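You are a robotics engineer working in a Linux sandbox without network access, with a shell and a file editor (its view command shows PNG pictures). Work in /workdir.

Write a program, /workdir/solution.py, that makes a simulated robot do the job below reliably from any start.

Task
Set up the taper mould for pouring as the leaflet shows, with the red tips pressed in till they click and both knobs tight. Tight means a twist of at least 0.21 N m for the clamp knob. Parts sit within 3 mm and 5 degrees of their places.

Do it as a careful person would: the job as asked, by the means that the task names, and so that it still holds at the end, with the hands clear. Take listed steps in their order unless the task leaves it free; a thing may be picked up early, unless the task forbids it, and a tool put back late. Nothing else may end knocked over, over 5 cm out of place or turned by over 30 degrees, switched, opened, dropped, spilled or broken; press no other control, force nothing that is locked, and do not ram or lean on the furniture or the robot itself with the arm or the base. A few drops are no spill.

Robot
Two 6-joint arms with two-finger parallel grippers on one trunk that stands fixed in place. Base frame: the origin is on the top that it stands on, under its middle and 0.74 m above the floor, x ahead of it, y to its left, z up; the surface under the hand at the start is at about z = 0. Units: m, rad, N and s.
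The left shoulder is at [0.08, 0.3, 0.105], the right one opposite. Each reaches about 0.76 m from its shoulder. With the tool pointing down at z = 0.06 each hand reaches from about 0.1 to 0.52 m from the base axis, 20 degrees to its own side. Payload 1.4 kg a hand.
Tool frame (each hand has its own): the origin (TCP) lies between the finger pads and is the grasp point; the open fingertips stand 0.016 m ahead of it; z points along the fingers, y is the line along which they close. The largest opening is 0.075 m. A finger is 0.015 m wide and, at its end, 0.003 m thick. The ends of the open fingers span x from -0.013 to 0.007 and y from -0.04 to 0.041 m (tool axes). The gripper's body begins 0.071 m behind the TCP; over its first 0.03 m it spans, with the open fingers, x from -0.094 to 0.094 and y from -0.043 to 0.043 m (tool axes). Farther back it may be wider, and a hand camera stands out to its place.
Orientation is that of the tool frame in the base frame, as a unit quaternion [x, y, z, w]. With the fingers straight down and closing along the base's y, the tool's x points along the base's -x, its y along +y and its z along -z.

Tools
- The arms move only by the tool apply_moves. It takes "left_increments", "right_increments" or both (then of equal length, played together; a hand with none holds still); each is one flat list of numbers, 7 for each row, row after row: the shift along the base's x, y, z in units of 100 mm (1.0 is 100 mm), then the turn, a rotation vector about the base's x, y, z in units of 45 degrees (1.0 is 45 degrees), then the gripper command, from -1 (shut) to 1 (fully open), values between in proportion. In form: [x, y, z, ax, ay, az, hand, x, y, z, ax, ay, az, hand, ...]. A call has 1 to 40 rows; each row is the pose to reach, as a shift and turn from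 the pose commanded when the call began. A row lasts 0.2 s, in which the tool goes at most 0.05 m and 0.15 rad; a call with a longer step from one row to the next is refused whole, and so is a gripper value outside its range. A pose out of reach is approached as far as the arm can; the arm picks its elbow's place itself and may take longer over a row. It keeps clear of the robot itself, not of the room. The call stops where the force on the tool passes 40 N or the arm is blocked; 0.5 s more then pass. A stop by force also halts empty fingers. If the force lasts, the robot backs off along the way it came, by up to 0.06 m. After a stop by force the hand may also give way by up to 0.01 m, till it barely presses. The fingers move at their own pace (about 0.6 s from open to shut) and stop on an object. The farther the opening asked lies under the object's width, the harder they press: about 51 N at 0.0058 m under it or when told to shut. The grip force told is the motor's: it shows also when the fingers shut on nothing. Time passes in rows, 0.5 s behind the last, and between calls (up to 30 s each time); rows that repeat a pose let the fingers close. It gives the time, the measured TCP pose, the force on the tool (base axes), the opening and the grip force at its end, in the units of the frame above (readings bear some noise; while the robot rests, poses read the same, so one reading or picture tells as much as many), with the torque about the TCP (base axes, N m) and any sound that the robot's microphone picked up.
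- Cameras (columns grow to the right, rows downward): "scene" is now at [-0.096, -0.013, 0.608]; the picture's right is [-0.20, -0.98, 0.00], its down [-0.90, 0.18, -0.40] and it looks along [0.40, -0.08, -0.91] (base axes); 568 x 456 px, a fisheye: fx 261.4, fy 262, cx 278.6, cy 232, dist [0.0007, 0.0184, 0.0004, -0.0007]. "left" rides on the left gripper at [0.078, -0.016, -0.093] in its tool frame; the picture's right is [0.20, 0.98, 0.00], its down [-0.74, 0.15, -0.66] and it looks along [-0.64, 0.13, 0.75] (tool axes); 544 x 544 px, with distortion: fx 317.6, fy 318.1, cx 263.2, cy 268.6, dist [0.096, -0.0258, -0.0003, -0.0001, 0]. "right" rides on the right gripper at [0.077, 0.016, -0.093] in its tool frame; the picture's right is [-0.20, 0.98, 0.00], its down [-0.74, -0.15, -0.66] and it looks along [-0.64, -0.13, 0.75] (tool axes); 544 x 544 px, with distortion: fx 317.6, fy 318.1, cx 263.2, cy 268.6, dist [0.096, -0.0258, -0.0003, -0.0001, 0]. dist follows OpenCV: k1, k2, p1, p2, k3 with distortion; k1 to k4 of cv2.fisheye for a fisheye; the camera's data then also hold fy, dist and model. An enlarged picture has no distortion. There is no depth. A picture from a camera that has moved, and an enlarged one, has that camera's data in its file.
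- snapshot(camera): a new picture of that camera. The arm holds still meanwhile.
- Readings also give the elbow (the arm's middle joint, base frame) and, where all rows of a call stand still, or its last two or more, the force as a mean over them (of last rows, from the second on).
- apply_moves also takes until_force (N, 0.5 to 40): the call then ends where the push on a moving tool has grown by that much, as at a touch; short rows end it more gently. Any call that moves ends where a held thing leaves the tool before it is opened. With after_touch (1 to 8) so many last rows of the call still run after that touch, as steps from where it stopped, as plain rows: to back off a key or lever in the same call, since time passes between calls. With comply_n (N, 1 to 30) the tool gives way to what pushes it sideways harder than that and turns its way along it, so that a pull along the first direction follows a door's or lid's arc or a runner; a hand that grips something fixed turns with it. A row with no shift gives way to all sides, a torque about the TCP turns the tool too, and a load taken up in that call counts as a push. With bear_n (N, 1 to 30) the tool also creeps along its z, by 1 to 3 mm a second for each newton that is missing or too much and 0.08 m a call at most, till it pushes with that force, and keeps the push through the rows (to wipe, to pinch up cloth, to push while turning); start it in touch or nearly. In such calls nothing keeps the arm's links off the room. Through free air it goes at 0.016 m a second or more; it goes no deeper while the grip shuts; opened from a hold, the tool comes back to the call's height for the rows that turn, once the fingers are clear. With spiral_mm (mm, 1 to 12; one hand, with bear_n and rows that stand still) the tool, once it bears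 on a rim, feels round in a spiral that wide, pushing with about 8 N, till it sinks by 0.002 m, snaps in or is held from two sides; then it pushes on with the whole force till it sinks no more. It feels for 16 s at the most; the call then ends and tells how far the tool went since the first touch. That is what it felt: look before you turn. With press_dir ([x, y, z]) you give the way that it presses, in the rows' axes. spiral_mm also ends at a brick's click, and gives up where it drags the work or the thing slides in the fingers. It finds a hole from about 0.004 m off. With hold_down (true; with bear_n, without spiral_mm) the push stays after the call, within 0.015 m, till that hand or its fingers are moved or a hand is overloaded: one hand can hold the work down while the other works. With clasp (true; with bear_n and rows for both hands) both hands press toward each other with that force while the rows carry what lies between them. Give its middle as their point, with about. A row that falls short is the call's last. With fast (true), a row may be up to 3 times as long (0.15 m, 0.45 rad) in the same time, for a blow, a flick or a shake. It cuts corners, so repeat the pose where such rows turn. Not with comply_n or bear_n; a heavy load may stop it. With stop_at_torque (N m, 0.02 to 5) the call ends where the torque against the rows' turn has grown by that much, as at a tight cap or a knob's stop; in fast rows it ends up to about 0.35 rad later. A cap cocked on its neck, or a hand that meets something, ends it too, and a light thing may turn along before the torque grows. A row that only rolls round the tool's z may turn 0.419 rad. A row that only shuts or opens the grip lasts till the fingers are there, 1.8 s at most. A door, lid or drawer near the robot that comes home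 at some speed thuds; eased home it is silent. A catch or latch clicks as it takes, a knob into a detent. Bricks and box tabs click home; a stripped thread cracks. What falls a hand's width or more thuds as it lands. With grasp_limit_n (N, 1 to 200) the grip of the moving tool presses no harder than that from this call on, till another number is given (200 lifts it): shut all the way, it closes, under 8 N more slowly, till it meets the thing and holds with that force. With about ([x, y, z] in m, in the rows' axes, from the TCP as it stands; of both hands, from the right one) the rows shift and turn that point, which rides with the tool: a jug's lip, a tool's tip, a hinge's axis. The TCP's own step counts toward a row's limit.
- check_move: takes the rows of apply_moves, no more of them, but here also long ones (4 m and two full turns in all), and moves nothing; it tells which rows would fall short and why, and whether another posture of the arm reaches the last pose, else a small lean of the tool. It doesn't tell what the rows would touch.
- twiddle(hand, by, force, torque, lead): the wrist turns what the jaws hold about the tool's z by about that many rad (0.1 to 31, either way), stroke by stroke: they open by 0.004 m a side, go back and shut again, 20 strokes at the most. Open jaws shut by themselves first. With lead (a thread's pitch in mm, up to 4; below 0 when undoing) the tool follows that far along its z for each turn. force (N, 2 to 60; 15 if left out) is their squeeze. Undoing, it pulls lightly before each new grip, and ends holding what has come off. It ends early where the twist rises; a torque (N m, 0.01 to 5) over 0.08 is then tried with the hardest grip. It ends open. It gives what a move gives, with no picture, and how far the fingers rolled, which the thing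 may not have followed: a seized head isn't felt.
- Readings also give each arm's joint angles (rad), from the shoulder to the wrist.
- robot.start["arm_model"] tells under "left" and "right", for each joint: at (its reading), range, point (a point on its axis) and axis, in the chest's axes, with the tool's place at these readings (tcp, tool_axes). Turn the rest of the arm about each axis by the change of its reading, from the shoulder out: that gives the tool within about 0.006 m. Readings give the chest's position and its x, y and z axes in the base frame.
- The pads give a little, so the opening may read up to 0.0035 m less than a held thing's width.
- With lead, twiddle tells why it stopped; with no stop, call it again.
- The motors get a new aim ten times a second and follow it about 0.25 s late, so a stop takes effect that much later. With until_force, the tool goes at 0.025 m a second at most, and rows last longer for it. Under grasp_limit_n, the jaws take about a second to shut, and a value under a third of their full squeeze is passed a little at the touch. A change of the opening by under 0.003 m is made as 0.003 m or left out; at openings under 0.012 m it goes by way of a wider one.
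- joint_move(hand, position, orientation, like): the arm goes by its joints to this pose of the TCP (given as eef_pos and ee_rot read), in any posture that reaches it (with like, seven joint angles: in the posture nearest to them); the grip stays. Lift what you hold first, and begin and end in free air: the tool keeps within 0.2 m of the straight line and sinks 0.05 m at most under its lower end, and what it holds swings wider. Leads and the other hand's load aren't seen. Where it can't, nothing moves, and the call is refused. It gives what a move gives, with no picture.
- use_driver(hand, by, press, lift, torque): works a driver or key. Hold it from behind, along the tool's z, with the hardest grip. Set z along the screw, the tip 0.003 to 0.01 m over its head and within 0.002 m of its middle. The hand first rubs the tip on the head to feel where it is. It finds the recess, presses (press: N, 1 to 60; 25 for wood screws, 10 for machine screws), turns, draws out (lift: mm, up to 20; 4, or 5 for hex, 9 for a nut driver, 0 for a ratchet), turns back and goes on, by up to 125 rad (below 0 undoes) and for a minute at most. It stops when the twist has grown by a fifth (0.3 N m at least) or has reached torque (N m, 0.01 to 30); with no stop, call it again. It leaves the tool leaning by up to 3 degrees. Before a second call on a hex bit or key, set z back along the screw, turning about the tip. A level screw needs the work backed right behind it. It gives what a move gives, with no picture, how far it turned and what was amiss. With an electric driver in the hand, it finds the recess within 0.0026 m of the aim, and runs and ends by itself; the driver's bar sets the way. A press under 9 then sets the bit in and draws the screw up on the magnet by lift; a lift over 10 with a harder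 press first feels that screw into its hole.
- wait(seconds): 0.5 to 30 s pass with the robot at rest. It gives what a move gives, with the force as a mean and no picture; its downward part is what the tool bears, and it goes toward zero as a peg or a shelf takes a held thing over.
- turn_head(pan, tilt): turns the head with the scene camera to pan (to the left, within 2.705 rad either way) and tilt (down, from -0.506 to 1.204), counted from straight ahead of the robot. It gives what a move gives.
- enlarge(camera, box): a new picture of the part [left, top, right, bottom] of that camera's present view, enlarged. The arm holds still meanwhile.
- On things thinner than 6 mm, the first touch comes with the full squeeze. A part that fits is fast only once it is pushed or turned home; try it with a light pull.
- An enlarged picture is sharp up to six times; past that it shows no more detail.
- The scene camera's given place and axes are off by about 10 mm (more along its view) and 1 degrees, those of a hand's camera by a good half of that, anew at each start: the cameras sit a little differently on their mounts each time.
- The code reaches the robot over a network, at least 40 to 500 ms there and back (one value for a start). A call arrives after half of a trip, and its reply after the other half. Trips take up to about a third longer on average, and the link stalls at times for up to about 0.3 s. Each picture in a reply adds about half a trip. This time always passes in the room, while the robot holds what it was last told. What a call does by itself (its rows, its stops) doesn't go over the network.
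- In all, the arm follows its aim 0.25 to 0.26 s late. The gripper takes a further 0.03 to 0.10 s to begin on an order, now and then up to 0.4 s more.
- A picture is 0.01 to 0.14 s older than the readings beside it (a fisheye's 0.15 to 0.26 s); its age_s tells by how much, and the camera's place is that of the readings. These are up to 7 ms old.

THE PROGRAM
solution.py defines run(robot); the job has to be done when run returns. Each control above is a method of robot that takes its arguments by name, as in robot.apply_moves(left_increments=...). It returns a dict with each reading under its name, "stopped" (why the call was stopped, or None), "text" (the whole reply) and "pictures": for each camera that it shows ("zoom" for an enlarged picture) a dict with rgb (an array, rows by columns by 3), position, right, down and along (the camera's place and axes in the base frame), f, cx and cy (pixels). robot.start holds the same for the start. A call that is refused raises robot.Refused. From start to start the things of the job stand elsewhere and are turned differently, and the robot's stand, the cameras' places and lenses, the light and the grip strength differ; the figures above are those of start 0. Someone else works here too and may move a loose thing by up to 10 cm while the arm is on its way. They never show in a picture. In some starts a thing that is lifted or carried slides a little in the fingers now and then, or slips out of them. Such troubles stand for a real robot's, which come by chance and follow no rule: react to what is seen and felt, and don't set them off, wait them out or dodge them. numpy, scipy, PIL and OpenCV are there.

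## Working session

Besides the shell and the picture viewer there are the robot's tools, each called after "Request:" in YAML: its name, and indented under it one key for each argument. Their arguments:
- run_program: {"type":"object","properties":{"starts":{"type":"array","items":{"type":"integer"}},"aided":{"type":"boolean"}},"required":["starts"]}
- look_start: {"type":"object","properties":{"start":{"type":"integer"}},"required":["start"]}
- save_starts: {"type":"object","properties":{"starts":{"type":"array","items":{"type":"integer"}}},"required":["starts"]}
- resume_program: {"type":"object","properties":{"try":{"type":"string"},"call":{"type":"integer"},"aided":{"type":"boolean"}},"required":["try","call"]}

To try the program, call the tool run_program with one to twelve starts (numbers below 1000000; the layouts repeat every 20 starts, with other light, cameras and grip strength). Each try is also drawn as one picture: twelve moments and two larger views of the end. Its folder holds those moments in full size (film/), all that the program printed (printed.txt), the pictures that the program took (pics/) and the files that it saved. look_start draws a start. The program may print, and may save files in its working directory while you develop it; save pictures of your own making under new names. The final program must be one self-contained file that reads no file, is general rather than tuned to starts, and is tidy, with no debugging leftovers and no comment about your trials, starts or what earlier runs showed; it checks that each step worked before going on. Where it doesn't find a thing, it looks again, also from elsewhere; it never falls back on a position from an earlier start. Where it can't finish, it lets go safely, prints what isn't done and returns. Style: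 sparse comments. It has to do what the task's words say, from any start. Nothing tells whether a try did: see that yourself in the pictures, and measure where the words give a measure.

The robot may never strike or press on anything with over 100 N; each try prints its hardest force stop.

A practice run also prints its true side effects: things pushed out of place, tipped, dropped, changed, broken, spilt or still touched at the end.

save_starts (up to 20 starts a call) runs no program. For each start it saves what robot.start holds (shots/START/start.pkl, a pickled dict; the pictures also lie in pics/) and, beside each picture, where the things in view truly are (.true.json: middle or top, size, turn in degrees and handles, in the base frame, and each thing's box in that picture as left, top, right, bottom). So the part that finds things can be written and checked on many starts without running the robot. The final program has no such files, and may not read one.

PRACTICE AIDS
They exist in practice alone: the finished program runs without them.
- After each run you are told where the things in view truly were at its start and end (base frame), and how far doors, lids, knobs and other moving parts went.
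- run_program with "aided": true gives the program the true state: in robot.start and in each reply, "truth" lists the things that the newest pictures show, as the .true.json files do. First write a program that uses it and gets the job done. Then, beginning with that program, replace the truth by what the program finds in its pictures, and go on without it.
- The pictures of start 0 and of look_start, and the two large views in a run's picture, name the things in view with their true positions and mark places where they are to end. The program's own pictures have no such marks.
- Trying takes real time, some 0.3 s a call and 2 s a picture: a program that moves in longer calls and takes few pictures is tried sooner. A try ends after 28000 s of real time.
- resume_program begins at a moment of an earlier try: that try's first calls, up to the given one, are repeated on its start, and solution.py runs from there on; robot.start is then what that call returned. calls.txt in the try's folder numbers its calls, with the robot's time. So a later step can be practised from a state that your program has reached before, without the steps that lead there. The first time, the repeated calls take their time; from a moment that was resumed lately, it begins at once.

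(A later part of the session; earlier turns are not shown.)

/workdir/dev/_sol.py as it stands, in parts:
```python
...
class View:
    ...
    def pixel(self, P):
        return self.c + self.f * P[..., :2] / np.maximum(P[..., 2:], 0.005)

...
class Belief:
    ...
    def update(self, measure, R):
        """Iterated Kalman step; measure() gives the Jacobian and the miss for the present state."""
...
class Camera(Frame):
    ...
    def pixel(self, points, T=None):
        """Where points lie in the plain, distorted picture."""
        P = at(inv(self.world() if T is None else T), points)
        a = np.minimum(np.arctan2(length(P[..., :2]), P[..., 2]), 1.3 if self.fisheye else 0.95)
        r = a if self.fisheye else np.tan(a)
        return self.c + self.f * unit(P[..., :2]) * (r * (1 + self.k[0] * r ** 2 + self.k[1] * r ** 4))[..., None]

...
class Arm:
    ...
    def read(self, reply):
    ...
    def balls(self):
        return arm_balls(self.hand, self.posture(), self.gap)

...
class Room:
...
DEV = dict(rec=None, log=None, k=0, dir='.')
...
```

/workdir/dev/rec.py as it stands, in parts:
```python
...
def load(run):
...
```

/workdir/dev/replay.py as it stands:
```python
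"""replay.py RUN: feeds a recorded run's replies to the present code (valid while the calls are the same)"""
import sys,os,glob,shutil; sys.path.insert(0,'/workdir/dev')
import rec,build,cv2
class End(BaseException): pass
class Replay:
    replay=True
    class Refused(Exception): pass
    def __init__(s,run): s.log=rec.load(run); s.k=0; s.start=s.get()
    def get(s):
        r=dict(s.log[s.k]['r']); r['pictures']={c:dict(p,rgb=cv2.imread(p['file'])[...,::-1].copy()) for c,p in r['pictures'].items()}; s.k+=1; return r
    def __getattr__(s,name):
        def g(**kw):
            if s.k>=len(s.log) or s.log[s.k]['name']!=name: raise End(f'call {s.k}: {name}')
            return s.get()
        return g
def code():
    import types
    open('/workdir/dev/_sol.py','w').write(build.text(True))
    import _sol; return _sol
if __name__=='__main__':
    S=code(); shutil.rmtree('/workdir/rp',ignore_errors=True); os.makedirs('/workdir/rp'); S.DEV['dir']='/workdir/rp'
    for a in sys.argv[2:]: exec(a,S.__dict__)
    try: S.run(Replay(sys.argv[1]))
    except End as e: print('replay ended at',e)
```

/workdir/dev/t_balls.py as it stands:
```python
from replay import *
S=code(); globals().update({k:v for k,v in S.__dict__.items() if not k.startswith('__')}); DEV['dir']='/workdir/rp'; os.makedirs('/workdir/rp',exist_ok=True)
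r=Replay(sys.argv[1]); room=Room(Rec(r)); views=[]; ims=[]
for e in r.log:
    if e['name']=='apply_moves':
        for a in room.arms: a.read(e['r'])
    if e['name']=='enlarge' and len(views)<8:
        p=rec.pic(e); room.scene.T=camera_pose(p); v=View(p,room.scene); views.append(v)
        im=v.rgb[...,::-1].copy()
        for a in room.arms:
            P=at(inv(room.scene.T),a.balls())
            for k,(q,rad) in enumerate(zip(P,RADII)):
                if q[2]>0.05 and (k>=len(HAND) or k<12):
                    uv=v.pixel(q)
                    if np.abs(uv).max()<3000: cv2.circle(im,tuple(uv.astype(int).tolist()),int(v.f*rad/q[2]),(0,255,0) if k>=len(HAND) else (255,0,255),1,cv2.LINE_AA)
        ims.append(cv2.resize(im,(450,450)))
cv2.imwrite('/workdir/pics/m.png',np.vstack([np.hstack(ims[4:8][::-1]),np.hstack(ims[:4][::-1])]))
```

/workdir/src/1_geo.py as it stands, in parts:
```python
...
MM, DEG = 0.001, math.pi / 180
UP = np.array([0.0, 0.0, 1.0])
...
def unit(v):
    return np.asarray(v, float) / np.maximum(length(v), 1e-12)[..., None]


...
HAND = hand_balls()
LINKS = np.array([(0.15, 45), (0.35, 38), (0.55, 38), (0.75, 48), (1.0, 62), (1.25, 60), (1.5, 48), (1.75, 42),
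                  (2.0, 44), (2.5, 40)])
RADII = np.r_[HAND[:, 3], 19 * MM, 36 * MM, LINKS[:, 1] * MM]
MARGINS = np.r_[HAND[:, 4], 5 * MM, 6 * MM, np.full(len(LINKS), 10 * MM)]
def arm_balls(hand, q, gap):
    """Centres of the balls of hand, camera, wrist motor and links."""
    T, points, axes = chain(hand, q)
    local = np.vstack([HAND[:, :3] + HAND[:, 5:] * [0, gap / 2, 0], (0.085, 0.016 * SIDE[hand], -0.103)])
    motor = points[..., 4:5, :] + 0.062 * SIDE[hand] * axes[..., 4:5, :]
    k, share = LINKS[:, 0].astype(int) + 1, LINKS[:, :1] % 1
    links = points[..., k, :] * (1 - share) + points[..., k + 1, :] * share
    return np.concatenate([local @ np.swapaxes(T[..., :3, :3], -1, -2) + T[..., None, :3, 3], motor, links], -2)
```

View /workdir/pics/m.png

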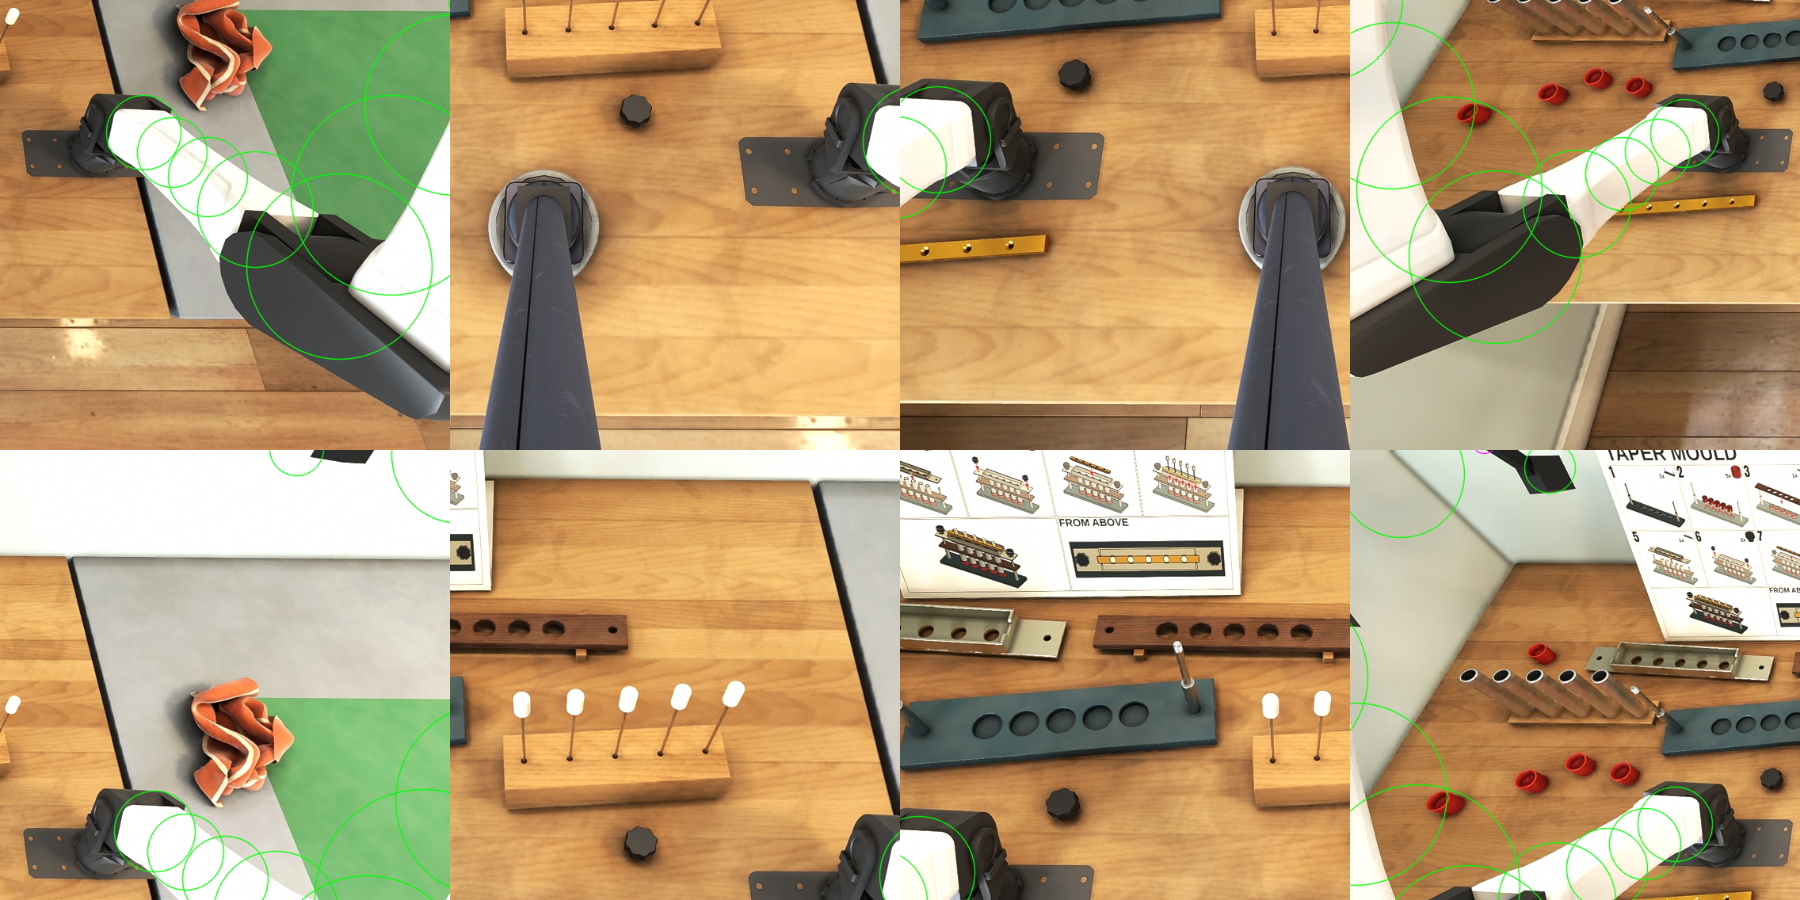

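```bash
cd /workdir; python3 - <<'EOF'
import re
p='src/1_geo.py'; t=open(p).read()
a=t.index('LINKS = np.array'); b=t.index('RADII = ')
t=t[:a]+'''# Balls that fill the links: the link, how far along it and across it (mm), and the radius.
LINKS = np.array([(1, 40, 0, 44), (1, 90, 0, 34), (1, 135, 0, 32), (1, 180, 0, 33), (1, 225, 0, 40), (2, 0, 0, 50),
                  (2, 20, 35, 50), (2, 65, 45, 50), (2, 115, 34, 36), (2, 160, 22, 33), (2, 205, 11, 35),
                  (3, 0, 0, 44), (3, 40, 0, 40)])
'''+t[b:]
t=t.replace('LINKS[:, 1] * MM]','LINKS[:, 3] * MM]')
a=t.index('    k, share = LINKS'); b=t.index('    return np.concatenate([local @')
t=t[:a]+'''    along = unit(np.diff(points, axis=-2))[..., LINKS[:, 0], :]
    links = points[..., LINKS[:, 0], :] + MM * (LINKS[:, 1:2] * along + LINKS[:, 2:3] * np.cross(along, axes[..., 1:2, :]))
'''+t[b:]
open(p,'w').write(t)
EOF
cd dev; python3 t_balls.py 012; cat > t_balls2.py <<'EOF'
from replay import *
import pickle
S=code(); globals().update({k:v for k,v in S.__dict__.items() if not k.startswith('__')}); DEV['dir']='/workdir/rp'
ims=[]
for k in (0,3,7,12):
    class R: pass
    r=R(); r.start=pickle.load(open(f'/workdir/shots/{k}/start.pkl','rb'))
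    room=Room(r); im=cv2.resize(np.asarray(r.start['pictures']['scene']['rgb'])[...,::-1],None,fx=2,fy=2,interpolation=cv2.INTER_CUBIC)
    eye=room.scene.T[:3,3]
    for a in room.arms:
        for j,(q,rad) in enumerate(zip(a.balls(),RADII)):
            if j>=len(HAND) or j<12:
                d=unit(q-eye); u=unit(np.cross(d,UP)); v=np.cross(d,u); t=np.linspace(0,6.29,30)[:,None]
                uv=room.scene.pixel(q+rad*(np.cos(t)*u+np.sin(t)*v))*2+0.5
                cv2.polylines(im,[(uv*8).astype(np.int32)],True,(0,255,0) if j>=len(HAND) else (255,0,255),1,cv2.LINE_AA,3)
    ims.append(im[20:680,:1000])
cv2.imwrite('/workdir/pics/m2.png',np.vstack([np.hstack(ims[:2]),np.hstack(ims[2:])]))
EOF
python3 t_balls2.py
```

```text
(no output)
```

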